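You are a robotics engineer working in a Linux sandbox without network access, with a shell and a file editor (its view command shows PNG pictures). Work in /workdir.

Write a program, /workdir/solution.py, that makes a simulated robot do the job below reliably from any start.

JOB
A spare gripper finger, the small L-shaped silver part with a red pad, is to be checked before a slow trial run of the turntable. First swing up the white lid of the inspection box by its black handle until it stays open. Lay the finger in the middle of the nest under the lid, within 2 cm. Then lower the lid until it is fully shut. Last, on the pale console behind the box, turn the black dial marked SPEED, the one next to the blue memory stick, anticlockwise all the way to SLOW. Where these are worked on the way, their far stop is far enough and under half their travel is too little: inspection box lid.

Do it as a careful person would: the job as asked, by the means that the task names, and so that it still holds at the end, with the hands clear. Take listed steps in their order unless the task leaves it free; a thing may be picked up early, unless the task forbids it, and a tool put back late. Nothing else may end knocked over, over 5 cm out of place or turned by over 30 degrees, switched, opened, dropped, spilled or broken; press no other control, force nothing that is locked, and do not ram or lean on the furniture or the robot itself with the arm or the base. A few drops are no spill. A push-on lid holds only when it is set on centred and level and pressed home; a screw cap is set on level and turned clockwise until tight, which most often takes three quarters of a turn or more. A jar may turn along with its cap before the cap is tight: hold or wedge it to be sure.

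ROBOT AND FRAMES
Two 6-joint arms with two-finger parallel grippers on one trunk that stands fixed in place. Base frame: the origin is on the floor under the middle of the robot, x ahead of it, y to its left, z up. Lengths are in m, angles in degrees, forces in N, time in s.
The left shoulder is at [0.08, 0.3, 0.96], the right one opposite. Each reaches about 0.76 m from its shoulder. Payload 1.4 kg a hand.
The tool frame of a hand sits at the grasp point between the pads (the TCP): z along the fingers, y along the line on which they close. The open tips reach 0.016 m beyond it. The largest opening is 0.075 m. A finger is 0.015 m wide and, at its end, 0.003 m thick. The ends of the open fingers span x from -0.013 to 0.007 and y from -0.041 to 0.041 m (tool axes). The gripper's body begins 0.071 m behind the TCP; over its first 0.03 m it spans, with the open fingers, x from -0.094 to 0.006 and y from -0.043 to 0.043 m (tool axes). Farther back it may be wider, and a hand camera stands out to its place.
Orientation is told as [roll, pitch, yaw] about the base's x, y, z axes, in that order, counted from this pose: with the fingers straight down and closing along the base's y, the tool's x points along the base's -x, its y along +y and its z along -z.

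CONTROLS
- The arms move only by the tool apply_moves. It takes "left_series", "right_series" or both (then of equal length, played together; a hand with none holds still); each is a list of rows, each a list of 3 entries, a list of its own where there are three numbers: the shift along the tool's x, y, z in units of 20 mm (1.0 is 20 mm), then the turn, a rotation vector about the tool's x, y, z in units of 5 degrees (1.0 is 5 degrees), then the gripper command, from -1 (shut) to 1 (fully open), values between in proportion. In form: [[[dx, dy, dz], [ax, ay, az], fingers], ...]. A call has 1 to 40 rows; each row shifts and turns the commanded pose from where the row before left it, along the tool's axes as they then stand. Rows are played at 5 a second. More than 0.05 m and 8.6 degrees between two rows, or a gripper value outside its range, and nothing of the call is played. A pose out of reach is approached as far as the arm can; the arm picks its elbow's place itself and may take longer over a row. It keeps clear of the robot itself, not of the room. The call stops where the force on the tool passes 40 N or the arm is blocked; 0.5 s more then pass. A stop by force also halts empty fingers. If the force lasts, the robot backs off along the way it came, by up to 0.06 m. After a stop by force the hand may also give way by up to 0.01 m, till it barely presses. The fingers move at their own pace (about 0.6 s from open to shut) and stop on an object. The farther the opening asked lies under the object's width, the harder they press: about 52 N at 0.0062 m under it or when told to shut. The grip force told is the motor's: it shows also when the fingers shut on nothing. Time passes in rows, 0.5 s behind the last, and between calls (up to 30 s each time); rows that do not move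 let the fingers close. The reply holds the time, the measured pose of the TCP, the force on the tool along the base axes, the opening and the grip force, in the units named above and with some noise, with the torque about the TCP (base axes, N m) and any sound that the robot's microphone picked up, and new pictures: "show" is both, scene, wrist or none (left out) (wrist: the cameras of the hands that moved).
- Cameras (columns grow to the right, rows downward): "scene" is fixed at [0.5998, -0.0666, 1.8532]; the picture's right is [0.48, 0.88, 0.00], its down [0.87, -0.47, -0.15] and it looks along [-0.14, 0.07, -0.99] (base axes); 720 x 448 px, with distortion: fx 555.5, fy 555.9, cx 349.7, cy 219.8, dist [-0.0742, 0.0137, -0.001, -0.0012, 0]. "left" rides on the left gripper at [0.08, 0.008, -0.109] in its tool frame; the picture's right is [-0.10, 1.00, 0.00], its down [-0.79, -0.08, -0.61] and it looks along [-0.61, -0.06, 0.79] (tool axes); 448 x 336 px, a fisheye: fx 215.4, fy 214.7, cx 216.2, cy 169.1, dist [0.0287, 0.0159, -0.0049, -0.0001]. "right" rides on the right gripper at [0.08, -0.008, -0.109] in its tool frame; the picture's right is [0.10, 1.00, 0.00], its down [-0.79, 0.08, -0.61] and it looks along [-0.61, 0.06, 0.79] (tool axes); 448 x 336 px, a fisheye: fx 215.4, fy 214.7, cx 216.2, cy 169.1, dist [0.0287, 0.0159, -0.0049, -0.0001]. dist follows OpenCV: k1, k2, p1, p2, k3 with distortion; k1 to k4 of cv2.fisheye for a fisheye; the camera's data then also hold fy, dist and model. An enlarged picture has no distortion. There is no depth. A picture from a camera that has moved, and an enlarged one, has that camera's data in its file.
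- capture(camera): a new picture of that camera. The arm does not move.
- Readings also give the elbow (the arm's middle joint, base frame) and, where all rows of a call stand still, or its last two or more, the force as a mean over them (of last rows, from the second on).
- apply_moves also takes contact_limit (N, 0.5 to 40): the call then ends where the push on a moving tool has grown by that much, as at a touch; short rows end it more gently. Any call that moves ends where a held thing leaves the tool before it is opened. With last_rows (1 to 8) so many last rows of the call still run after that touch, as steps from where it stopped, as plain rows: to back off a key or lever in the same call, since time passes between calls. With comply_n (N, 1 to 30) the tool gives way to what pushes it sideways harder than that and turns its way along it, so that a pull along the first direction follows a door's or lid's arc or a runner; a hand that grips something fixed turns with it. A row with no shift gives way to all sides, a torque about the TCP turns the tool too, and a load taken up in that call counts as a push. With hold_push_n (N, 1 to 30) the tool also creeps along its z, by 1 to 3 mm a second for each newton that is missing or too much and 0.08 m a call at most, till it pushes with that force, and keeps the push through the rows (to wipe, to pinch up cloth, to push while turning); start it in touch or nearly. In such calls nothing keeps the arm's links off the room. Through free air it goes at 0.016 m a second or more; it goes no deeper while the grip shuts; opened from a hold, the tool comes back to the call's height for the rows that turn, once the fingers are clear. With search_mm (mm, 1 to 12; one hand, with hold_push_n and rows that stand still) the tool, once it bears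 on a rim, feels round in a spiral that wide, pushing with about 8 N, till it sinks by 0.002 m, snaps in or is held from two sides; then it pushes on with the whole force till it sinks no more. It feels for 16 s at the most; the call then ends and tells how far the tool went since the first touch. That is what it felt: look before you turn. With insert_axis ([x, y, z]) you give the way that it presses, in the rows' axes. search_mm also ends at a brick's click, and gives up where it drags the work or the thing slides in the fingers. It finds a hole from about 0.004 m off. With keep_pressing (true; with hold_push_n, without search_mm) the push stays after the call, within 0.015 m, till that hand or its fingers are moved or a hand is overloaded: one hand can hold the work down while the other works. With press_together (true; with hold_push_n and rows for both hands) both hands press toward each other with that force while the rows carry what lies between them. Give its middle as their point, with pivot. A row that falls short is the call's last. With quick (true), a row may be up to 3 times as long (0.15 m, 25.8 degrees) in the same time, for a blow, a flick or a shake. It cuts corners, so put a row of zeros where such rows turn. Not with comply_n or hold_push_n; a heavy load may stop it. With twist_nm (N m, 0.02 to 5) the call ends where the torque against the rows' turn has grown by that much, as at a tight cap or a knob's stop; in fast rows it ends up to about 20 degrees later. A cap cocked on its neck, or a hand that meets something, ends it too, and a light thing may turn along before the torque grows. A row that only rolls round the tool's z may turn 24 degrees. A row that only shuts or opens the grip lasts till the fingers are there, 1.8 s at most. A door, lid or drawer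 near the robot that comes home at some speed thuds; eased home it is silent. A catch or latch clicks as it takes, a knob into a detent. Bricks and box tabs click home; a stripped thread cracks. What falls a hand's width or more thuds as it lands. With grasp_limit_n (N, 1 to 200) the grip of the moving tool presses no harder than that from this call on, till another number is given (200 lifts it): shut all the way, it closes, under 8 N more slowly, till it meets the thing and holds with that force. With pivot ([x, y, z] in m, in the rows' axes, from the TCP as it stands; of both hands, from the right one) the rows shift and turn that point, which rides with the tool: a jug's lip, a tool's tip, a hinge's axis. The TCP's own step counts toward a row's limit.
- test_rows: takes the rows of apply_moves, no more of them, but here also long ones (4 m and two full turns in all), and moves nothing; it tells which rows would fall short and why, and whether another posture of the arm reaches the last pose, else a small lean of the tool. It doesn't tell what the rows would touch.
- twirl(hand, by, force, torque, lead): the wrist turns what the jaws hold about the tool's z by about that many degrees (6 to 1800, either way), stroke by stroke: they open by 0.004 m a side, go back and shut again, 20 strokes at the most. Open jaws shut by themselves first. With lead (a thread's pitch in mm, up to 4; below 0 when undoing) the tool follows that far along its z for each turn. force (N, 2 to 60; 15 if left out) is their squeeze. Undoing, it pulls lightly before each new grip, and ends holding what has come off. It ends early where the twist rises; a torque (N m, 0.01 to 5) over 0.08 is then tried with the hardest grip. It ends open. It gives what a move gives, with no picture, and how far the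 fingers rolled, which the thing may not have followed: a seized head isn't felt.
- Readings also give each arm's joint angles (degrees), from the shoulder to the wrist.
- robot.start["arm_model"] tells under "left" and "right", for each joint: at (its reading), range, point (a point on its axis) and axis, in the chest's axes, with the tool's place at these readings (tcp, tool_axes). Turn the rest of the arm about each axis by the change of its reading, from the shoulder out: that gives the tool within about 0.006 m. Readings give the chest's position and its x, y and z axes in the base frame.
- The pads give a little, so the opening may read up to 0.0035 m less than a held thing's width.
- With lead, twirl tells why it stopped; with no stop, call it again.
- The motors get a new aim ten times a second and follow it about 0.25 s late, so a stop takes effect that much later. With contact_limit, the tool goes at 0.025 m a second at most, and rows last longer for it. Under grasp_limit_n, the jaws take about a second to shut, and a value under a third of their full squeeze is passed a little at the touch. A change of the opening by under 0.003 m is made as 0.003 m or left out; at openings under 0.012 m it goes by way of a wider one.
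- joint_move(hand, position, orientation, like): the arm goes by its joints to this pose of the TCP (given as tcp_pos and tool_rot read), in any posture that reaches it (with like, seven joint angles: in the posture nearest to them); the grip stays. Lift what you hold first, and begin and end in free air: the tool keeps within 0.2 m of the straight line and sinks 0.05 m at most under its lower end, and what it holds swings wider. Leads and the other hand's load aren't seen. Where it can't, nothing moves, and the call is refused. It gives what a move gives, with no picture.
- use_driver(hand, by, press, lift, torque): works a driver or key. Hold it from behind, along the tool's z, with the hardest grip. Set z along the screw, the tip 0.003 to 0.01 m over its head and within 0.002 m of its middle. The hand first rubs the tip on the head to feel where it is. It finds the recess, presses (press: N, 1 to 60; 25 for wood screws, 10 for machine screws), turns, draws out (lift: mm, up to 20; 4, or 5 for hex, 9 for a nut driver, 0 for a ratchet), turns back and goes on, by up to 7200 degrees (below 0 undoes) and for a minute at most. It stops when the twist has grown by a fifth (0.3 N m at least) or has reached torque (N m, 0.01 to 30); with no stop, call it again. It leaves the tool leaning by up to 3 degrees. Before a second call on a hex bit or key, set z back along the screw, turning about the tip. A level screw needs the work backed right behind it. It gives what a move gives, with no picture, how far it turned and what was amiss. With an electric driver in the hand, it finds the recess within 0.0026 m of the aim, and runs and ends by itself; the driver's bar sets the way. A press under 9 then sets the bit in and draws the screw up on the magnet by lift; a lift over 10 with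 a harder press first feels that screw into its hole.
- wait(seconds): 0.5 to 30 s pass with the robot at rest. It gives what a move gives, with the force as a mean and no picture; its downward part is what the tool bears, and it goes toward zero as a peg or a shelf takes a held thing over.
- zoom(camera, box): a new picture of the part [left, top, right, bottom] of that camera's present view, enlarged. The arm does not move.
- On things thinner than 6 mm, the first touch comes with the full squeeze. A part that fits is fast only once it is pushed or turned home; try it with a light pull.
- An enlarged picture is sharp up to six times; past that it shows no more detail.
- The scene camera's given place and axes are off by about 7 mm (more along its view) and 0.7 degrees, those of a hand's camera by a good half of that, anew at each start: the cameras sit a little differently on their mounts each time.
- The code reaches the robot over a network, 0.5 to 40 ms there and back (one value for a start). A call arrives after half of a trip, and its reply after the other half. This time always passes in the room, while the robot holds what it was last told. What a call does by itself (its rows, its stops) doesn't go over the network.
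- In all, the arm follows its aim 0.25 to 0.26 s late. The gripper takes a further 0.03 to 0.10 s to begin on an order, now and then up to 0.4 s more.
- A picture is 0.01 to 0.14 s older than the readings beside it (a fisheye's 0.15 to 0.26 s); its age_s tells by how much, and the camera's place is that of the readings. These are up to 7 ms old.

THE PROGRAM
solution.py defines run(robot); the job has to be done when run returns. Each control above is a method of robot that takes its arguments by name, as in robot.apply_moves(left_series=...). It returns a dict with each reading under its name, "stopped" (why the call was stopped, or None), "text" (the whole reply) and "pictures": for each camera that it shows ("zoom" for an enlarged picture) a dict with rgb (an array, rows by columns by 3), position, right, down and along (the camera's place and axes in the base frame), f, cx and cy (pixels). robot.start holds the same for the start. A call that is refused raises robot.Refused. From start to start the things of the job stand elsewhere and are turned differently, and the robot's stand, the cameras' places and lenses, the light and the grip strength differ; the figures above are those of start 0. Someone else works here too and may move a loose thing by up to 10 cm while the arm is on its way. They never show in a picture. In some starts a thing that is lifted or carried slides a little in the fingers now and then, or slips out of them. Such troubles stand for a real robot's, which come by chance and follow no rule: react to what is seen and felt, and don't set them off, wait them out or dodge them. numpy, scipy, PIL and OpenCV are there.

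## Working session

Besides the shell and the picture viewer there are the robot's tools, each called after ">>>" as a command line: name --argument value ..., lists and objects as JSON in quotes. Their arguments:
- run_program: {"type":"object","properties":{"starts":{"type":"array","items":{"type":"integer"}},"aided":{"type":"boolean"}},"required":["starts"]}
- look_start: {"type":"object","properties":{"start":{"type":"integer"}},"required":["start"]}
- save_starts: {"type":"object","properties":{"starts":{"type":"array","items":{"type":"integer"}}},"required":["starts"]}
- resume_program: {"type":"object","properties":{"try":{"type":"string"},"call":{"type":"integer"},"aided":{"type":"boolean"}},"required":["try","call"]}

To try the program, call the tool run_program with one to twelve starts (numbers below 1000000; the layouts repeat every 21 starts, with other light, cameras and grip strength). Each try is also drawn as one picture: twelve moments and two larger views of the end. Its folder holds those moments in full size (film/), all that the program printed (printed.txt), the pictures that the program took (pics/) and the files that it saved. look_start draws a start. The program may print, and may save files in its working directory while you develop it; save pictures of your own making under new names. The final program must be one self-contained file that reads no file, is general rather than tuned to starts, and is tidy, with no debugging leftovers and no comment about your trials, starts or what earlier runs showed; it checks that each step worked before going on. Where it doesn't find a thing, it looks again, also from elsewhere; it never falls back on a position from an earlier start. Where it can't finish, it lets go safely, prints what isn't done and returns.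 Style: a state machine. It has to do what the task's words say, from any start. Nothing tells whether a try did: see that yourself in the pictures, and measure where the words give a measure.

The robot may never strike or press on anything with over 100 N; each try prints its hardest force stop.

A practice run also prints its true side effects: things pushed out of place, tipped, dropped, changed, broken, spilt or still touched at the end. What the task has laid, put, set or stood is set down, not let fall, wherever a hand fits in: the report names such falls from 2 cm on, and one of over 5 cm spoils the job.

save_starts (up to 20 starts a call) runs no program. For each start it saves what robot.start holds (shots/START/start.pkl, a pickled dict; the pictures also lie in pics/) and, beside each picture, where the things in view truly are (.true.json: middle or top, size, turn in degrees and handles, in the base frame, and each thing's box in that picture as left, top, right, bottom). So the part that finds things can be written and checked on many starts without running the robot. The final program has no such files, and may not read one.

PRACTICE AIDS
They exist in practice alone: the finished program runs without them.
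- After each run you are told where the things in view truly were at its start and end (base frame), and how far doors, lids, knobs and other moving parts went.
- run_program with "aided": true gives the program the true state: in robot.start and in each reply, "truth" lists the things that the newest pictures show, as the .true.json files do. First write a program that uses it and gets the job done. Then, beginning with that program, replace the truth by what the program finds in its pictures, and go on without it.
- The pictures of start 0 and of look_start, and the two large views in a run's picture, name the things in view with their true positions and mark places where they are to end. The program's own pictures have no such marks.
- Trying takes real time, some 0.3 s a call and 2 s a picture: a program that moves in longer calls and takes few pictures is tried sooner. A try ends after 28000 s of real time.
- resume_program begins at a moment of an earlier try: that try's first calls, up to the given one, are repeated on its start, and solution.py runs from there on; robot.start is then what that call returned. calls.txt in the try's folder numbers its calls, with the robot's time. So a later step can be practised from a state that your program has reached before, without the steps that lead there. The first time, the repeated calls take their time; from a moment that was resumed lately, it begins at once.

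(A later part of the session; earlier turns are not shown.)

```bash
cd /workdir && sed -n 830,1200p tools/final.py
```

```text
    def learn_cell(self, cell, error):
        """Start from a pose of the cell that is good to about that much (m, and as much in rad)."""
        self.cell = cell
        self.first_doubt = self.doubt = np.diag([0.7, 0.8, 1.0, 1.2, 1.3, 4.0, error, error, error]) ** 2

    @property
    def joints(self):
        return self.reading + self.offsets - PLAY * self.trend

    def where(self):
        return inv(self.cell) @ link_frames(self.side, self.joints)[3][0]

    def joints_for(self, goals):
        return solve_joints(self.side, self.cell @ goals, self.offsets)

    def gaps(self, joints, things, opening=None, spare_jaws=()):
        return clearance(self.side, joints, self.grip if opening is None else opening, self.cell, things, spare_jaws)

    def play(self, aims, **options):
        """Send aims in the base frame as rows, and check that the hand has kept up with them."""
        rows, ends = [], [self.aim]
        for aim in aims:
            for end in line_between(ends[-1], aim, 0.045, 8.0):
                step = step_of(inv(ends[-1]) @ end)
                rows.append([(step[:3] / 0.02).tolist(), (np.degrees(step[3:]) / 5).tolist(),
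                             2 * self.grip / MAX_OPENING - 1])
                ends.append(end)
        for first in range(0, len(rows), 40):
            reply = self.robot.apply_moves(**{f"{self.side}_series": rows[first:first + 40]}, **options)
            self.note(reply)
            self.aim = ends[min(first + 40, len(rows))]
            behind = np.linalg.norm(step_of(inv(self.aim) @ self.tool) * [1, 1, 1, 0.1, 0.1, 0.1])
            if reply["stopped"] or "out of reach" in reply["text"]:
                self.aim, self.trend = self.tool, np.zeros(6)
                if reply["stopped"] or behind > 0.02:
                    raise Trouble(f"the {self.side} arm stopped short ({reply['stopped'] or 'out of reach'})")
                return

    def drive(self, way, free=True):
        """Follow joint angles. In free air, where the arm comes to rest tells where its aim lies."""
        aims, before = [], self.joints
        for joints in way:
            moving = np.abs(joints - before) > 0.05
            self.trend = np.where(moving, np.sign(joints - before), self.trend)
            before = np.where(moving, joints, before)
            aims.append(joints - self.offsets + (FRICTION + PLAY) * self.trend)
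        self.play(link_frames(self.side, aims + aims[-1:])[3])
        if free:
            self.aim = link_frames(self.side, self.reading + FRICTION * self.trend)[3][0]

    def follow(self, goals, free=True):
        joints, spare = self.joints_for(goals)
        if spare.min() < -0.015:
            raise Trouble(f"the way is out of the {self.side} arm's reach")
        self.drive(joints, free)

    def slide_to(self, goal, step=0.01, free=True):
        self.follow(line_between(self.where(), goal, step, 4.0), free)

    def miss(self, goal):
        return np.linalg.norm(goal[:3, 3] - self.where()[:3, 3])

    def expect(self, goal, within):
        if self.miss(goal) > within:
            self.shunned.append(self.joints)
            raise Trouble(f"something is in the {self.side} arm's way")

    def settle(self, goal):
        for _ in range(4):
            if self.miss(goal) > 0.002:
                self.slide_to(goal)

    def approach(self, goal):
        """Go straight to a goal between things, slowly at the end."""
        start = self.where()
        self.slide_to(start @ nudge(0.75 * step_of(inv(start) @ goal)))
        self.slide_to(goal, 0.005)
        if self.miss(goal) < 0.009:
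            self.settle(goal)
        self.expect(goal, 0.006)

    def relax(self):
        """Take the strain off whatever the hand presses on."""
        self.trend = np.zeros(6)
        self.play([self.tool])

    def set_grip(self, opening, squeeze=None):
        self.grip = opening
        self.play([self.aim] * 2, **({} if squeeze is None else {"grasp_limit_n": squeeze}))

    def release(self, opening):
        """Let go of what has been led to a stop. Half of the strain stays, so as not to draw it back."""
        self.play([self.aim @ nudge(step_of(inv(self.aim) @ self.tool) / 2)])
        self.set_grip(opening)

    def back_off(self):
        """Draw the hand back and up, in the plane between its jaws."""
        here = self.where()
        self.slide_to(here @ pose(0.035 * unit([here[2, 0], 0.0, -1.0])))

    def fold(self, joints):
        """Go straight to a posture close to the trunk, without knowing the cell."""
        self.drive(np.linspace(self.joints, joints + self.offsets, 16)[1:])

    def route_to(self, goal, things):
        """Joint angles along a clear way to the goal's joint angles, slowing down at the end."""
        start, random = self.joints, np.random.default_rng(0)

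        def spread_out(stops, step):
            legs = [np.linspace(a, b, 2 + int(np.abs((b - a) * [1.6, 1.6, 1.2, 1, 1, 0.8]).max() / step))[1:]
                    for a, b in zip(stops, stops[1:])]
            return np.vstack(legs)

        def judge(vias):
            vias = np.clip(vias, np.min([EASY_LOW, start, goal], axis=0), np.max([EASY_HIGH, start, goal], axis=0))
            way = spread_out([start, *vias, goal], 5.0)
            gaps = self.gaps(way, things)
            return 0.02 * len(way) + (np.maximum(0.03 - gaps, 0) ** 2).sum() / 0.015**2, gaps.min(), vias

        straight, at_ends = np.linspace(start, goal, 4)[1:3], self.gaps([start, goal], things).min()
        best = judge(straight)
        if best[1] < 0.025:
            detours = [judge(vias + np.array([swing, -lift - bend / 2, bend, -bend / 2, 0, 0]))
                       for vias in (straight, [start, goal])
                       for swing, lift, bend in product((-16, 0, 16), (4, 16), (0, 25))]
            for detour in sorted([best] + detours, key=lambda way: way[0])[:6]:
                for width in np.geomspace(12, 3, 60):
                    vias = detour[2] + width * random.standard_normal((2, 6)) * [0.7, 0.5, 1, 1, 1, 1]
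                    detour = min(detour, judge(vias), key=lambda way: way[0])
                best = min(best, detour, key=lambda way: way[0])
                if best[1] > min(0.012, at_ends - 0.002):
                    break
        if best[1] < min(0.004, at_ends - 0.002):
            raise Trouble(f"no clear way for the {self.side} arm")
        way = spread_out([start, *best[2], goal], 5.0)
        return np.vstack([way[:-2], goal + np.linspace(1, 0, 7)[1:, None] ** 2 * (way[-3] - goal)])

    def travel(self, goal, things):
        self.drive(self.route_to(self.joints_for(goal)[0][0], things))
        self.expect(goal, 0.018)

    def is_parked(self):
        return np.abs(self.reading - PARKED).max() < 3

    def park(self, things):
        self.grip = MAX_OPENING
        if not self.is_parked():
            self.drive(self.route_to(PARKED + self.offsets, things))
        if not self.is_parked():
            raise Trouble(f"something is in the {self.side} arm's way")

    def measure_mount(self, view):
        if self.opening > MAX_OPENING - 0.001:
            mount, share = fit_mount(view, inv(self.tool) @ view.pose)
            if share > self.mount_share:
                self.mount, self.mount_share = mount, share

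    def view(self):
        """A picture of the hand's camera, taken at rest, with the hand itself masked."""
        self.note(self.robot.wait(seconds=0.5))
        view = View(self.robot.capture(camera=self.side)["pictures"][self.side])
        self.measure_mount(view)
        view.pose = view.pose @ self.mount
        mask_own_hand(view, self.tool, self.opening)
        return view

    def zoom(self, view, target, size):
        tile = zoom_on(self.robot, self.side, view, self.camera(view), target, size)
        mask_own_hand(tile, self.tool, self.opening)
        return tile

    def camera(self, view):
        """The true pose in the cell of the camera that has just taken this view."""
        return self.where() @ inv(self.tool) @ view.pose

    def measure(self, view, outline_at, thorough=False):
        """Correct the offsets by the edges in the view just taken, and tell whether that worked.
        A thorough measurement starts afresh if the view does not agree with the earlier ones."""
        from_tool = inv(view.pose) @ self.tool

        def frames_of(steps):
            tools = link_frames(self.side, self.joints + steps[:, :6])[3]
            return from_tool @ inv(tools) @ self.cell @ flat_nudge(steps[:, 6:])

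        fits = [fit_outline(view, outline_at, frames_of, self.doubt + self.DRIFT, tries=800)]
        if thorough and (not self.measured or fits[0][1] < SURE_SHARE):
            fits.append(fit_outline(view, outline_at, frames_of, self.first_doubt, tries=3000))
        steps, share, doubt = fits[-1] if fits[-1][1] > fits[0][1] + 0.04 * self.measured else fits[0]
        if share > FAIR_SHARE:
            self.offsets, self.cell = self.offsets + steps[:6], self.cell @ flat_nudge(steps[None, 6:])[0]
            self.doubt, self.measured = doubt, True
        return share > FAIR_SHARE

    def look(self, outline_at):
        view = self.view()
        self.measure(view, outline_at)
        return view

    def choose(self, paths, costs, stages, wanted_gap=0.012, to_beat=np.inf):
        """The cheapest of some paths (paths, stages, 4, 4) that is in reach and clear.

        Each stage is (solids, opening, solids that the jaws may touch). Returns index and cost."""
        joints, spare = self.joints_for(paths)
        joints, spare = joints.reshape(len(paths), -1, 6), spare.reshape(len(paths), -1).min(axis=1)
        costs = np.where(spare > 0.004, costs + (np.maximum(0.022 - spare, 0) / 0.009) ** 2, np.inf)
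        for posture in self.shunned:
            costs += 2 * np.exp(-(((joints - posture) / [8, 8, 12, 15, 15, 30]) ** 2).sum(axis=2)).max(axis=1)
        best = (None, to_beat)
        order = np.argsort(costs)[:np.isfinite(costs).sum()]
        for first in range(0, min(len(order), 3000), 150):
            some = order[first:first + 150]
            if costs[some[0]] >= best[1]:
                break
            gap = np.min([self.gaps(joints[some, k], *stage) for k, stage in enumerate(stages)], axis=0)
            total = np.where(gap > 0, costs[some] + (2 * np.maximum(1 - gap / wanted_gap, 0)) ** 2, np.inf)
            if total.min() < best[1]:
                best = (some[total.argmin()], total.min())
        return best


# ---------------------------------------------------------------- choosing poses


def grid(*ranges):
    """All combinations of the values, as one column vector for each range."""
    return np.array(list(product(*ranges)), float).T[:, :, None]


def look_pose(hand, target, things, distance):
    """A clear pose from which the hand's camera has the target in the free part of its picture,
    and much of the cell beside it."""
    heading, pitch, roll, above, reach = grid(range(-90, 91, 15), (5, 20, 35, 50, 65), (-60, -30, 0, 30, 60),
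                                              (10, 18, 26), (0.85, 1.0, 1.2))
    axes = rot("z", heading) @ rot("y", -pitch) @ DOWN @ rot("z", roll)
    sight = axes @ hand.camera_in_tool[:3, :3] @ rot("x", above) @ [0, 0, 1]
    eyes = target - reach * distance * sight
    goals = pose(eyes - axes @ hand.camera_in_tool[:3, 3], axes)
    marks = cell_outline(np.array([0.0, 0.0, 2.0]), 0.0)[::5, :3]
    seen = hand.field.sees(hand.field.pixels(carry(inv(goals @ hand.camera_in_tool), marks)), 12)
    seen &= ~hidden_by(things["lid"], eyes, marks)
    costs = (4 * (1 + sight[:, 2]) + 4 * (1 - seen.mean(axis=1)) + np.abs(hand.joints_for(goals)[0][:, 4] - 90) / 90
             + (np.abs(above - 18) / 24 + np.abs(roll) / 200 + 2 * np.abs(reach - 1))[:, 0])
    costs += 2 * sum(hidden_by(things[name], eyes, [target], -0.012)[:, 0] for name in ("stick", "lid"))
    index, _ = hand.choose(goals[:, None], costs, [(things, MAX_OPENING, ())], 0.045)
    if index is None:
        raise Trouble(f"the {hand.side} hand has no place to look from")
    return goals[index]


HANDLE_OPENING = 0.038


def handle_pose(angle, along, pitch, lean_shut, lean_open, back=0.0):
    """The tool on the handle's bar at a lid angle, or drawn back from it.

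    The jaws' plane holds the bar. The tool is pitched along it, and leans about it from one angle
    at the shut lid to another at the open lid."""
    lean = rot("x", -(lean_shut + (lean_open - lean_shut) * angle / LID_TRAVEL))
    on_bar = carry(lid_frame(angle), HANDLE + along * np.array([1.0, 0.0, 0.0]))
    return pose(on_bar + lean @ [-0.4 * back, 0.0, back - 0.003], lean @ rot("y", -pitch) @ DOWN)


def plan_handle(hand):
    """How this hand best holds the handle through the lid's swing, and the cost of it. Jaws that
    reach over the handle's bend must lean with the lid, or they would jam on it."""
    holds = grid((-0.02, -0.01, 0.0, 0.01), range(15, 86, 5), range(-30, 41, 10), range(-95, -24, 10))
    along, pitch, lean_shut, lean_open = holds
    steps = [(0, 0.05), (0, 0), (30, 0), (60, 0), (LID_TRAVEL, 0), (LID_TRAVEL, 0.05)]
    paths = np.stack([handle_pose(angle, *holds, back) for angle, back in steps], axis=1)
    over_bend = (0.04 + along) / np.tan(np.radians(pitch)) - 0.010
    askew = np.maximum(np.abs(lean_shut), np.abs(lean_open + LID_TRAVEL))
    costs = ((pitch / 70) ** 2 + (askew / 60) ** 2 + (along / 0.03) ** 2
             + np.clip(1 - over_bend / 0.012, 0, 1.5) * (askew / 15) ** 2)
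    stages = [(solids(angle), HANDLE_OPENING if angle in (0, LID_TRAVEL) else 0.01, ("handle",)) for angle, _ in steps]
    index, cost = hand.choose(paths, costs[:, 0], stages, 0.014)
    return (None if index is None else holds[:, index, 0]), cost


# Where the finger can be pinched, in its own frame: place, closing axis, width, cost.
PINCHES = [((-0.0225, 0.0, 0.0), (0, 1, 0), 0.030, 0.0), ((0.002, 0.009, 0.0), (0, 1, 0), 0.012, 1.5),
           ((0.0, 0.007, 0.0), (1, 0, 0), 0.055, 2.0), ((-0.005, 0.009, 0.0), (0, 0, 1), 0.016, 0.0)]
TIP_CORNERS = np.array([(x, y, TIP) for x in (-0.006, 0.007) for y in (-0.004, 0.004)])
FLOORS = ("bench", "base")
HOVER, DRAW_HOVER = pose((0, 0, 0.055)), pose((0, 0, 0.035))
CARRY_HEIGHT = 0.841  # of the finger's underside, over the box


@dataclass
class Transfer:
    """How the finger goes into the nest: the tool where it takes it and where it lays it down."""
    take: np.ndarray
    lay: np.ndarray
    width: float
    opening: float
    cost: float


def plan_transfer(hand, finger):
    """The best way for this hand to bring the finger into the nest, and the cost of it."""
    bottom, takes = underside(finger), []
    for (place, axis, width, cost), flip, skew, pitch in product(
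            PINCHES, (-90, 90), (0, -10, 10, -20, 20), (-15, 0, 10, 20, 25, 30, 35, 40, 43, 46, 49)):
        closing = finger[:3, :3] @ axis
        if abs(closing[2]) < 0.5:
            axes = rot("z", np.degrees(np.arctan2(closing[1], closing[0])) + flip + skew) @ rot("y", -pitch) @ DOWN
            tcp = carry(finger, place) - axes @ [0, 0, 0.010]
            tips = max(bottom + 0.003, carry(finger, place)[2] - 0.005)
            tcp[2] = tips - (TIP_CORNERS @ axes[2]).min()
            cost += (max(pitch, 25) / 40) ** 4 + (skew / 12) ** 2 + (closing[2] / 0.3) ** 2
            takes.append((pose(tcp, axes), width, cost, skew))
    best = None
    for width, margin in product({take[1] for take in takes}, (0.011, 0.006)):
        tools, _, costs, skews = (np.array(column) for column in zip(*[take for take in takes if take[1] == width]))
        index, heading, aside = grid(range(len(tools)), range(-80, 21, 10), (0.0, 0.004, 0.008))
        index = index[:, 0].astype(int)
        take, turn = tools[index], heading - np.degrees(np.arctan2(-tools[index, 0, 1:2], tools[index, 1, 1:2]))
        middle = NEST + aside * [0, 1, 0] + [0, 0, finger[2, 3] - bottom]
        lay = pose(middle, rot("z", turn)) @ pose(-finger[:3, 3]) @ take
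        laid = pose(middle, rot("z", turn + skews[index, None]) @ finger[:3, :3])
        to_pins = np.min([distance_to(solid, carry(inv(laid), PINS)).min(axis=1) for solid in FINGER_BLOCKS], axis=0)
        total = (costs[index] + (margin < 0.01) + 90 * aside[:, 0] + np.abs((turn[:, 0] + 180) % 360 - 180) / 200
                 + (np.maximum(0.014 - to_pins, 0) / 0.005) ** 2)
        opening, things = min(width + 2 * margin, MAX_OPENING), solids(LID_TRAVEL)
        stages = [(things, opening, FLOORS)] * 2 + [(things, min(width + 0.012, opening), FLOORS)] * 2
        k, cost = hand.choose(np.stack([HOVER @ take, take, HOVER @ lay, lay], axis=1), total, stages, 0.010,
                              np.inf if best is None else best.cost)
        if k is not None:
            best = Transfer(take[k], lay[k], width, opening, cost)
    return best, np.inf if best is None else best.cost


EASY_PLACE = np.array([0.05, 0.22])


def plan_draw(hand, finger):
    """How the shut jaws best come down behind the finger and sweep it along the bench toward a
    place where it is easy to take. Returns the tool's poses at both ends, and the cost."""
    stroke = np.r_[EASY_PLACE - finger[:2, 3], 0.0]
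    way, across = unit(stroke), unit(np.cross([0, 0, 1], stroke))
    heading, pitch, roll, aside, behind = grid(range(-60, 61, 15), range(22, 71, 4), (-90, -70, -45, 0, 45, 70, 90),
                                               np.linspace(-0.01, 0.01, 5), (0.012, 0.005, -0.003))
    rim = carry(finger, FINGER_RIM) - finger[:3, 3]
    rear = np.where(np.abs(rim @ across - aside) < 0.008, rim @ way, 0.03).min(axis=1, keepdims=True)
    axes = rot("z", heading) @ rot("y", -pitch) @ DOWN @ rot("z", roll)
    tips = carry(pose(axes=axes), TIP_CORNERS)
    places = finger[:3, 3] + aside * across + (rear - behind) * way - tips.mean(axis=1)
    places[:, 2] = BENCH_TOP + np.interp(pitch[:, 0], (50, 70), (0.005, 0.011)) - tips[:, :, 2].min(axis=1)
    starts = pose(places, axes)
    ends = pose(way * min(np.linalg.norm(stroke) + 0.01, 0.10)) @ starts
    paths = np.stack([DRAW_HOVER @ starts, starts, (starts + ends) / 2, ends], axis=1)
    costs = ((pitch / 50) ** 2 + (aside / 0.01) ** 2 + (heading / 60) ** 2 + (roll / 120) ** 2
             + ((0.012 - behind) / 0.005) ** 2)
    index, cost = hand.choose(paths, costs[:, 0], [(solids(LID_TRAVEL), 0.0, FLOORS)] * 4, 0.008)
    return (None if index is None else (starts[index], ends[index])), cost


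def carry_path(start, end, below):
    """Tool poses that keep a held thing, whose underside is that far below the TCP, low over
    the bench and just clear of the box."""
    step = step_of(pose(axes=end[:3, :3] @ start[:3, :3].T))
    shift = end[:3, 3] - start[:3, 3]
    share = np.linspace(0, 1, 2 + int(max(np.linalg.norm(shift) / 0.012, np.linalg.norm(step) / 0.08)))
    places = start[:3, 3] + share[:, None] * shift
    things, low = solids(0.0), np.c_[places[:, :2], np.full(len(places), BENCH_TOP)]
    near = np.min([distance_to(things[name], low) for name in ("base", "screws", "plates")], axis=0)
    places[:, 2] = below + np.interp(np.minimum.accumulate(near), [0.055, 0.085], [CARRY_HEIGHT, BENCH_TOP + 0.015])
    return pose(places, nudge(share[:, None] * step)[:, :3, :3] @ start[:3, :3])


DIAL_OPENING = 0.026
DIAL_HOVER = 0.026
```

```bash
cd /workdir && sed -n 1200,1590p tools/final.py
```

```text
DIAL_HOVER = 0.026
STICK_TOP = np.array(list(product((-0.079, -0.070, -0.061), (-0.3265, -0.3175), (0.919,))))


def dial_pose(setting, pitch_mid, pitch_slow, lean_mid, lean_slow, back=0.0):
    """The tool on the dial's bar at a setting, or drawn back from it. It is pitched along the bar
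    and leans about it, by angles that change between the middle setting and SLOW."""
    share = setting / 50
    leaning = rot("z", SLOW_HEADING - setting) @ rot("x", lean_slow + (lean_mid - lean_slow) * share)
    axes = leaning @ rot("y", -pitch_slow - (pitch_mid - pitch_slow) * share) @ DOWN
    return pose(DIAL - axes @ [0, 0, 0.009] + leaning @ [0, 0, 0.004 + back], axes)


def plan_dial(hand, setting):
    """How this hand best turns the dial to SLOW, clear of the memory stick, and the cost of it.
    Where it is short of room it comes down askew, a part of the way round already."""
    skew, *hold = grid((0, 5, 10, 15), range(15, 56, 5), np.arange(20, 46, 2.5), range(0, 34, 3), (-4, 0, 4, 8))
    start = np.maximum(setting - skew, 0)
    slow = np.zeros_like(start)
    steps = [(start, DIAL_HOVER, DIAL_OPENING), (start, 0, DIAL_OPENING),
             (0.6 * start, 0, 0.011), (0.25 * start, 0, 0.011), (slow - 8, 0, 0.011),
             (slow, 0, DIAL_OPENING), (slow, DIAL_HOVER, DIAL_OPENING)]
    paths = np.stack([dial_pose(angle, *hold, back) for angle, back, _ in steps], axis=1)
    to_stick = np.min([gap_to_jaws(paths[:, k], step[2], STICK_TOP) for k, step in enumerate(steps)], axis=0)
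    costs = sum((value / scale) ** 2 for value, scale in zip(
        (skew, hold[0], hold[0] - hold[1], hold[2], hold[3]), (14, 60, 35, 25, 10)))
    things = {name: solid for name, solid in solids(0.0).items() if name not in ("dial", "stick")}
    index, cost = hand.choose(paths, costs[:, 0] + (np.maximum(0.012 - to_stick, 0) / 0.005) ** 2,
                              [(things, opening, ("console",)) for _, _, opening in steps], 0.014)
    return (None if index is None else np.r_[start[index], [values[index, 0] for values in hold]]), cost
# ---------------------------------------------------------------- the job


class State(Enum):
    SURVEY = "find the inspection box and the console"
    OPEN_LID = "swing the lid open"
    FIND_FINGER = "find the spare finger"
    DRAW_FINGER = "draw the finger within reach"
    TAKE_FINGER = "pick up the finger"
    LAY_FINGER = "lay the finger in the nest"
    SHUT_LID = "shut the lid"
    TURN_DIAL = "turn the SPEED dial to SLOW"
    CLEAR = "take the hands clear"
    DONE = "done"


SEARCH_PLACES = np.array(list(product(np.arange(-0.12, 0.30, 0.02), np.arange(-0.04, 0.38, 0.02), [BENCH_TOP])))
SEARCH_TARGETS = np.array([(0.0, 0.06, BENCH_TOP), (-0.04, 0.26, BENCH_TOP), (0.16, 0.24, BENCH_TOP)])
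AWKWARD = 5.0  # cost of a grasp beyond which the finger is first drawn to a better place


class Job:
    """Each state has a method of its name, which checks its own work and returns the next state."""

    def __init__(self, robot):
        self.robot = robot
        self.hands = [Hand(robot, side) for side in SIGN]
        self.scene, self.scene_camera = View(robot.start["pictures"]["scene"]), None
        self.lid, self.finger, self.finger_share, self.draws_left = 0.0, None, 0.0, 4
        self.carrier, self.transfer, self.below = None, None, 0.0

    def things(self):
        things = solids(self.lid)
        if self.finger is not None:
            things["finger"] = block(-0.028, 0.028, -0.015, 0.015, -FINGER_HALF, FINGER_HALF, self.finger)
        return things

    def outline(self, eye):
        return whole_outline(eye, self.lid)

    def fixed_outline(self, eye):
        return cell_outline(eye, self.lid)

    def park(self, but=None):
        for hand in self.hands:
            if hand is not but:
                hand.park(self.things())

    def best_hand(self, planner):
        """The hand that does a step best. The other one is taken out of its way."""
        hand = min(self.hands, key=lambda hand: planner(hand)[1])
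        self.park(but=hand)
        return hand

    def plan(self, hand, planner):
        plan, _ = planner(hand)
        if plan is None:
            raise Trouble("it is out of reach")
        return plan

    def inspect(self, hand, target, distance, finder, places=3):
        """Bring the hand's camera over the target and measure the hand there, from one place after
        another, until the finder makes something of the view. Returns that, or None."""
        hand.grip = MAX_OPENING
        for _ in range(places):
            hand.travel(look_pose(hand, target, self.things(), distance), self.things())
            view = hand.view()
            found = finder(view) if hand.measure(view, self.fixed_outline, thorough=True) else None
            if found is not None:
                return found
            hand.shunned.append(hand.joints)
        return None

    def calibrate(self, hand):
        """Measure a hand at the box, where there is most to see, before it works elsewhere."""
        if not hand.measured and self.inspect(hand, HINGE, 0.24, lambda view: view) is None:
            raise Trouble(f"the {hand.side} camera does not make out the box")

    # -------- the cell

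    def cell_in_scene(self):
        guess = guess_cell(self.scene)
        cell, camera, share = (None, None, 0.0) if guess is None else fit_scene(self.scene, guess, self.lid)
        if share > FAIR_SHARE:
            self.scene_camera = camera
            for hand in self.hands:
                hand.learn_cell(cell, 0.009)
        return share > FAIR_SHARE

    def cell_from_hand(self, hand, heading):
        hand.fold(LOOKOUT + [heading, 0, 0, 0, 0, 0])
        view = hand.view()
        guess = guess_cell(view)
        if guess is not None:
            hand.learn_cell(guess, 0.03)
            if hand.measure(view, self.outline, thorough=True):
                next(other for other in self.hands if other is not hand).learn_cell(hand.cell, 0.02)
        hand.fold(PARKED)
        return hand.measured

    def survey(self):
        if self.cell_in_scene():
            return State.OPEN_LID
        for hand in self.hands:
            hand.fold(PARKED)
        self.scene = View(self.robot.capture(camera="scene")["pictures"]["scene"])
        if self.cell_in_scene():
            return State.OPEN_LID
        for heading, hand in product((20, -30), self.hands):
            if self.cell_from_hand(hand, heading):
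                return State.OPEN_LID
        raise Trouble("they are nowhere in view")

    # -------- the lid

    def measure_lid(self, hand):
        target = carry(lid_frame(self.lid), [0.0, 0.0, 0.855])
        angle = self.inspect(hand, target, 0.22, lambda view: fit_lid(view, hand.camera(view), self.lid))
        if angle is None:
            raise Trouble("the lid is not in view")
        self.lid = angle

    def lead_lid(self, hand, hold, goal):
        """Lead the handle ever more slowly toward one end of its travel, and on until it stops."""
        way = np.sign(goal - LID_TRAVEL / 2)
        angles = goal - way * np.r_[92:19:-4, 17:8:-2, 8:4:-0.5, 4:-2.1:-0.25]
        legs = [angles[way * (angles - self.lid) > 0]]
        legs += [goal + way * (beyond + np.linspace(0.25, 2.5, 10)) for beyond in (2.0, 4.5, 7.0)]
        for leg in legs:
            before = lid_angle_at(hand.where()[:3, 3])
            hand.follow(handle_pose(leg[:, None], *hold), free=False)
            if way * (lid_angle_at(hand.where()[:3, 3]) - before) < 0.9:
                break

    def swing_lid(self, hand, goal):
        hold = self.plan(hand, plan_handle)
        hand.grip = HANDLE_OPENING
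        hand.travel(handle_pose(self.lid, *hold, 0.05), self.things())
        hand.look(self.outline)
        hand.approach(handle_pose(self.lid, *hold))
        hand.set_grip(0.0, 18)
        if not 0.006 < hand.opening < 0.018:
            raise Trouble("the jaws missed the handle")
        try:
            self.lead_lid(hand, hold, goal)
        finally:
            self.lid = float(np.clip(lid_angle_at(hand.where()[:3, 3]), 0, LID_TRAVEL))
        hand.release(HANDLE_OPENING)
        hand.slide_to(handle_pose(self.lid, *hold, 0.055))

    def set_lid(self, goal, within):
        hand = self.best_hand(plan_handle)
        self.measure_lid(hand)
        if abs(self.lid - goal) > within:
            self.swing_lid(hand, goal)
            self.measure_lid(hand)
        if abs(self.lid - goal) > within:
            raise Trouble(f"the lid stays at {self.lid:.0f} degrees")

    def open_lid(self):
        self.set_lid(LID_TRAVEL, 9.0)
        return State.FIND_FINGER

    def shut_lid(self):
        self.set_lid(0.0, 1.5)
        return State.TURN_DIAL

    # -------- the finger

    def search(self, view, camera, zoom, near):
        """Go through enlarged parts of a view, from a likely place outward, until the finger is
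        seen beyond doubt. Returns its pose or None; the best sighting so far is kept."""
        places = SEARCH_PLACES[np.argsort(np.linalg.norm(SEARCH_PLACES - near, axis=1))]
        places = places[view.sees(view.pixels(carry(inv(camera), places)))]
        while len(places):
            tile = zoom(places[0], 0.21)
            finger, share = search_finger(tile, camera, pad_places(tile, camera))
            if share > self.finger_share:
                self.finger, self.finger_share = finger, share
            if share > SURE_SHARE:
                return finger
            places = places[1:][~tile.sees(tile.pixels(carry(inv(camera), places[1:])), 50)]
        return None

    def search_scene(self, near):
        self.search(self.scene, self.scene_camera, lambda place, size: zoom_on(
            self.robot, "scene", self.scene, self.scene_camera, place, size), near)

    def search_with_hand(self, hand, near):
        self.calibrate(hand)
        self.inspect(hand, near, 0.22, lambda view: self.search(
            view, hand.camera(view), lambda place, size: hand.zoom(view, place, size), near), 1)

    def find_finger(self):
        near = np.r_[EASY_PLACE, BENCH_TOP] if self.finger is None else self.finger[:3, 3]
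        self.park()
        self.finger, self.finger_share = None, FAIR_SHARE
        if self.scene_camera is not None:
            self.search_scene(near)
        for target in (near if self.finger is None else self.finger[:3, 3], *SEARCH_TARGETS):
            if self.finger_share <= SURE_SHARE:
                self.search_with_hand(self.hands[0], target)
        if self.finger is None:
            raise Trouble("it is nowhere in view")
        return State.SHUT_LID if np.linalg.norm(self.finger[:2, 3] - NEST[:2]) < 0.014 else State.TAKE_FINGER

    def hover(self, hand, goal):
        """Go to a pose over the finger and look closely at it. Returns the shift and the turn
        about the vertical that bring what was planned to where it is now seen."""
        hand.travel(goal, self.things())
        view = hand.look(self.outline)
        tile = hand.zoom(view, self.finger[:3, 3], 0.11)
        finger, share = fit_finger(tile, hand.camera(view), self.finger)
        if share < FAIR_SHARE:
            raise Trouble("the finger is no longer where it was")
        turn = step_of(finger @ inv(self.finger)) * [0, 0, 0, 0, 0, 1]
        change, self.finger = pose(finger[:3, 3]) @ nudge(turn) @ pose(-self.finger[:3, 3]), finger
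        return change

    def draw_finger(self):
        hand = self.best_hand(lambda hand: plan_draw(hand, self.finger))
        self.draws_left -= 1
        start, end = self.plan(hand, lambda hand: plan_draw(hand, self.finger))
        hand.grip = 0.0
        shift = pose((self.hover(hand, DRAW_HOVER @ start) @ start - start)[:3, 3] * [1, 1, 0])
        hand.settle(shift @ DRAW_HOVER @ start)
        start, end = pose((0, 0, -0.004)) @ shift @ np.array([start, end])
        hand.slide_to(start, 0.004, free=False)
        hand.follow(line_between(start, end, 0.004), free=False)
        self.finger = end @ inv(start) @ self.finger
        hand.slide_to(DRAW_HOVER @ hand.where())
        return State.FIND_FINGER

    def take_finger(self):
        hand = self.best_hand(lambda hand: plan_transfer(hand, self.finger))
        self.calibrate(hand)
        transfer, cost = plan_transfer(hand, self.finger)
        place = self.finger[:3, 3]
        can_draw = support_height(place) == BENCH_TOP and np.linalg.norm(place[:2] - EASY_PLACE) > 0.03
        if cost > AWKWARD and can_draw and self.draws_left:
            return State.DRAW_FINGER
        if transfer is None:
            raise Trouble("it is out of reach")
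        hand.grip = transfer.opening
        transfer.take = self.hover(hand, HOVER @ transfer.take) @ transfer.take
        hand.approach(transfer.take)
        hand.set_grip(0.0, 30)
        if abs(hand.opening - transfer.width) > 0.005:
            raise Trouble("the jaws missed the finger")
        self.carrier, self.transfer = hand, transfer
        self.below = hand.where()[2, 3] - underside(self.finger)
        return State.LAY_FINGER

    def lay_finger(self):
        hand, transfer = self.carrier, self.transfer
        in_hand = inv(hand.where()) @ self.finger
        lay = transfer.lay @ inv(transfer.take) @ hand.where()
        path = carry_path(hand.where(), lay, self.below)
        try:
            hand.slide_to(path[0])
            hand.follow(path[1:])
        finally:
            self.finger = hand.where() @ in_hand
        if abs(hand.opening - transfer.width) > 0.007:
            raise Trouble("the finger slipped out of the jaws")
        hand.look(self.outline)
        hand.settle(path[-1])
        hand.slide_to(pose((0, 0, -0.003)) @ lay, 0.004, free=False)
        self.carrier, self.finger = None, lay @ in_hand
        hand.set_grip(min(hand.opening + 0.012, MAX_OPENING))
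        hand.slide_to(HOVER @ hand.where())
        return State.FIND_FINGER

    # -------- the dial

    def measure_dial(self, hand):
        setting = self.inspect(hand, DIAL, 0.2, lambda view: fit_dial(hand.zoom(view, DIAL, 0.08), hand.camera(view)))
        if setting is None:
            raise Trouble("the dial is not in view")
        return setting

    def twist_dial(self, hand, setting):
        start, *hold = self.plan(hand, lambda hand: plan_dial(hand, setting))
        hand.grip = DIAL_OPENING
        hand.travel(dial_pose(start, *hold, DIAL_HOVER), self.things())
        hand.look(self.outline)
        hand.approach(dial_pose(start, *hold))
        hand.set_grip(0.0, 15)
        if not 0.004 < hand.opening < 0.02:
            raise Trouble("the jaws missed the dial")
        hand.follow(dial_pose(np.linspace(start, -6, 20)[1:, None], *hold), free=False)
        hand.release(DIAL_OPENING)
        hand.slide_to(dial_pose(0, *hold, DIAL_HOVER))

    def turn_dial(self):
        hand = self.best_hand(lambda hand: plan_dial(hand, 50))
        setting = self.measure_dial(hand)
        if setting > 3:
            self.twist_dial(hand, setting)
            setting = self.measure_dial(hand)
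        if setting > 3:
            raise Trouble(f"the dial stays {setting:.0f} degrees short of SLOW")
        return State.CLEAR

    # -------- the end

    def clear(self):
        self.park()
        return State.DONE

    def let_go(self):
        """Set down what is carried, open the jaws and draw the hands back."""
        for hand in self.hands:
            if hand.cell is None or hand.is_parked():
                continue
            if hand is self.carrier and hand.opening > 0.006:
                down = hand.where()
                down[2, 3] = max(map(support_height, carry(self.finger, FINGER_RIM))) + self.below
                with suppress(Trouble):
                    hand.slide_to(down, 0.004, free=False)
            with suppress(Trouble):
                hand.relax()
            with suppress(Trouble):
                if hand.grip == 0:
                    hand.set_grip(min(hand.opening + 0.018, MAX_OPENING))
                hand.back_off()
        self.carrier = None


HANDLERS = {State.SURVEY: Job.survey, State.OPEN_LID: Job.open_lid, State.FIND_FINGER: Job.find_finger,
            State.DRAW_FINGER: Job.draw_finger, State.TAKE_FINGER: Job.take_finger, State.LAY_FINGER: Job.lay_finger,
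            State.SHUT_LID: Job.shut_lid, State.TURN_DIAL: Job.turn_dial, State.CLEAR: Job.clear}
# A state that fails is tried again; one that handles the finger first has to find it anew.
RETRY = dict.fromkeys((State.DRAW_FINGER, State.TAKE_FINGER, State.LAY_FINGER), State.FIND_FINGER)
TASKS = (State.OPEN_LID, State.LAY_FINGER, State.SHUT_LID, State.TURN_DIAL, State.CLEAR)
MOST_FAILURES, MOST_STEPS = 5, 60


def run(robot):
    job, state, failures = Job(robot), State.SURVEY, Counter()
    for _ in range(MOST_STEPS):
        try:
            state = HANDLERS[state](job)
        except (Trouble, robot.Refused) as trouble:
            print(f"An attempt to {state.value} failed: {trouble}.")
            job.let_go()
            failures[state] += 1
            if failures[state] == MOST_FAILURES:
                break
            state = RETRY.get(state, state)
        if state is State.DONE:
            print("Done: the finger is in the nest, the lid is shut and SPEED is at SLOW.")
            return
    job.let_go()
    with suppress(Trouble):
        job.park()
    steps = list(State)
    print("Not done:", "; ".join(task.value for task in TASKS if steps.index(task) >= steps.index(state)))
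```

```bash
cd /workdir && ls src && tail -c 200 src/g_*.py | cat -A | tail -4 && cat tools/build.sh tools/final.sh
```

```text
a_geom.py
b_cell.py
c_arm.py
d_vision.py
e_find.py
f_hand.py
g_plans.py
h_job.py
                          [(things, opening, ("console",)) for _, _, opening in steps], 0.014)$
    return (None if index is None else np.r_[start[index], [values[index, 0] for values in hold]]), cost$
cd /workdir; cat src/[a-z]_*.py > tools/main.py; cat tools/main.py tools/debug.py > tools/dev.py; cat tools/dev.py tools/exp_hand.py > tools/cur.py
cd /workdir; sh tools/build.sh; grep -v '# DEBUG$' tools/main.py > tools/final.py
```

```bash
cd /workdir && printf '\n\n' >> src/g_plans.py && sh tools/final.sh && python3 tools/lint.py | tail -2 && grep -n -B4 -- '-- the job' tools/final.py && cp tools/dev.py solution.py && python3 -c "import ast;ast.parse(open('solution.py').read())"
```

```text
unused attrs set()
undefined set() 1590
1228-                              [(things, opening, ("console",)) for _, _, opening in steps], 0.014)
1229-    return (None if index is None else np.r_[start[index], [values[index, 0] for values in hold]]), cost
1230-
1231-
1232:# ---------------------------------------------------------------- the job
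```

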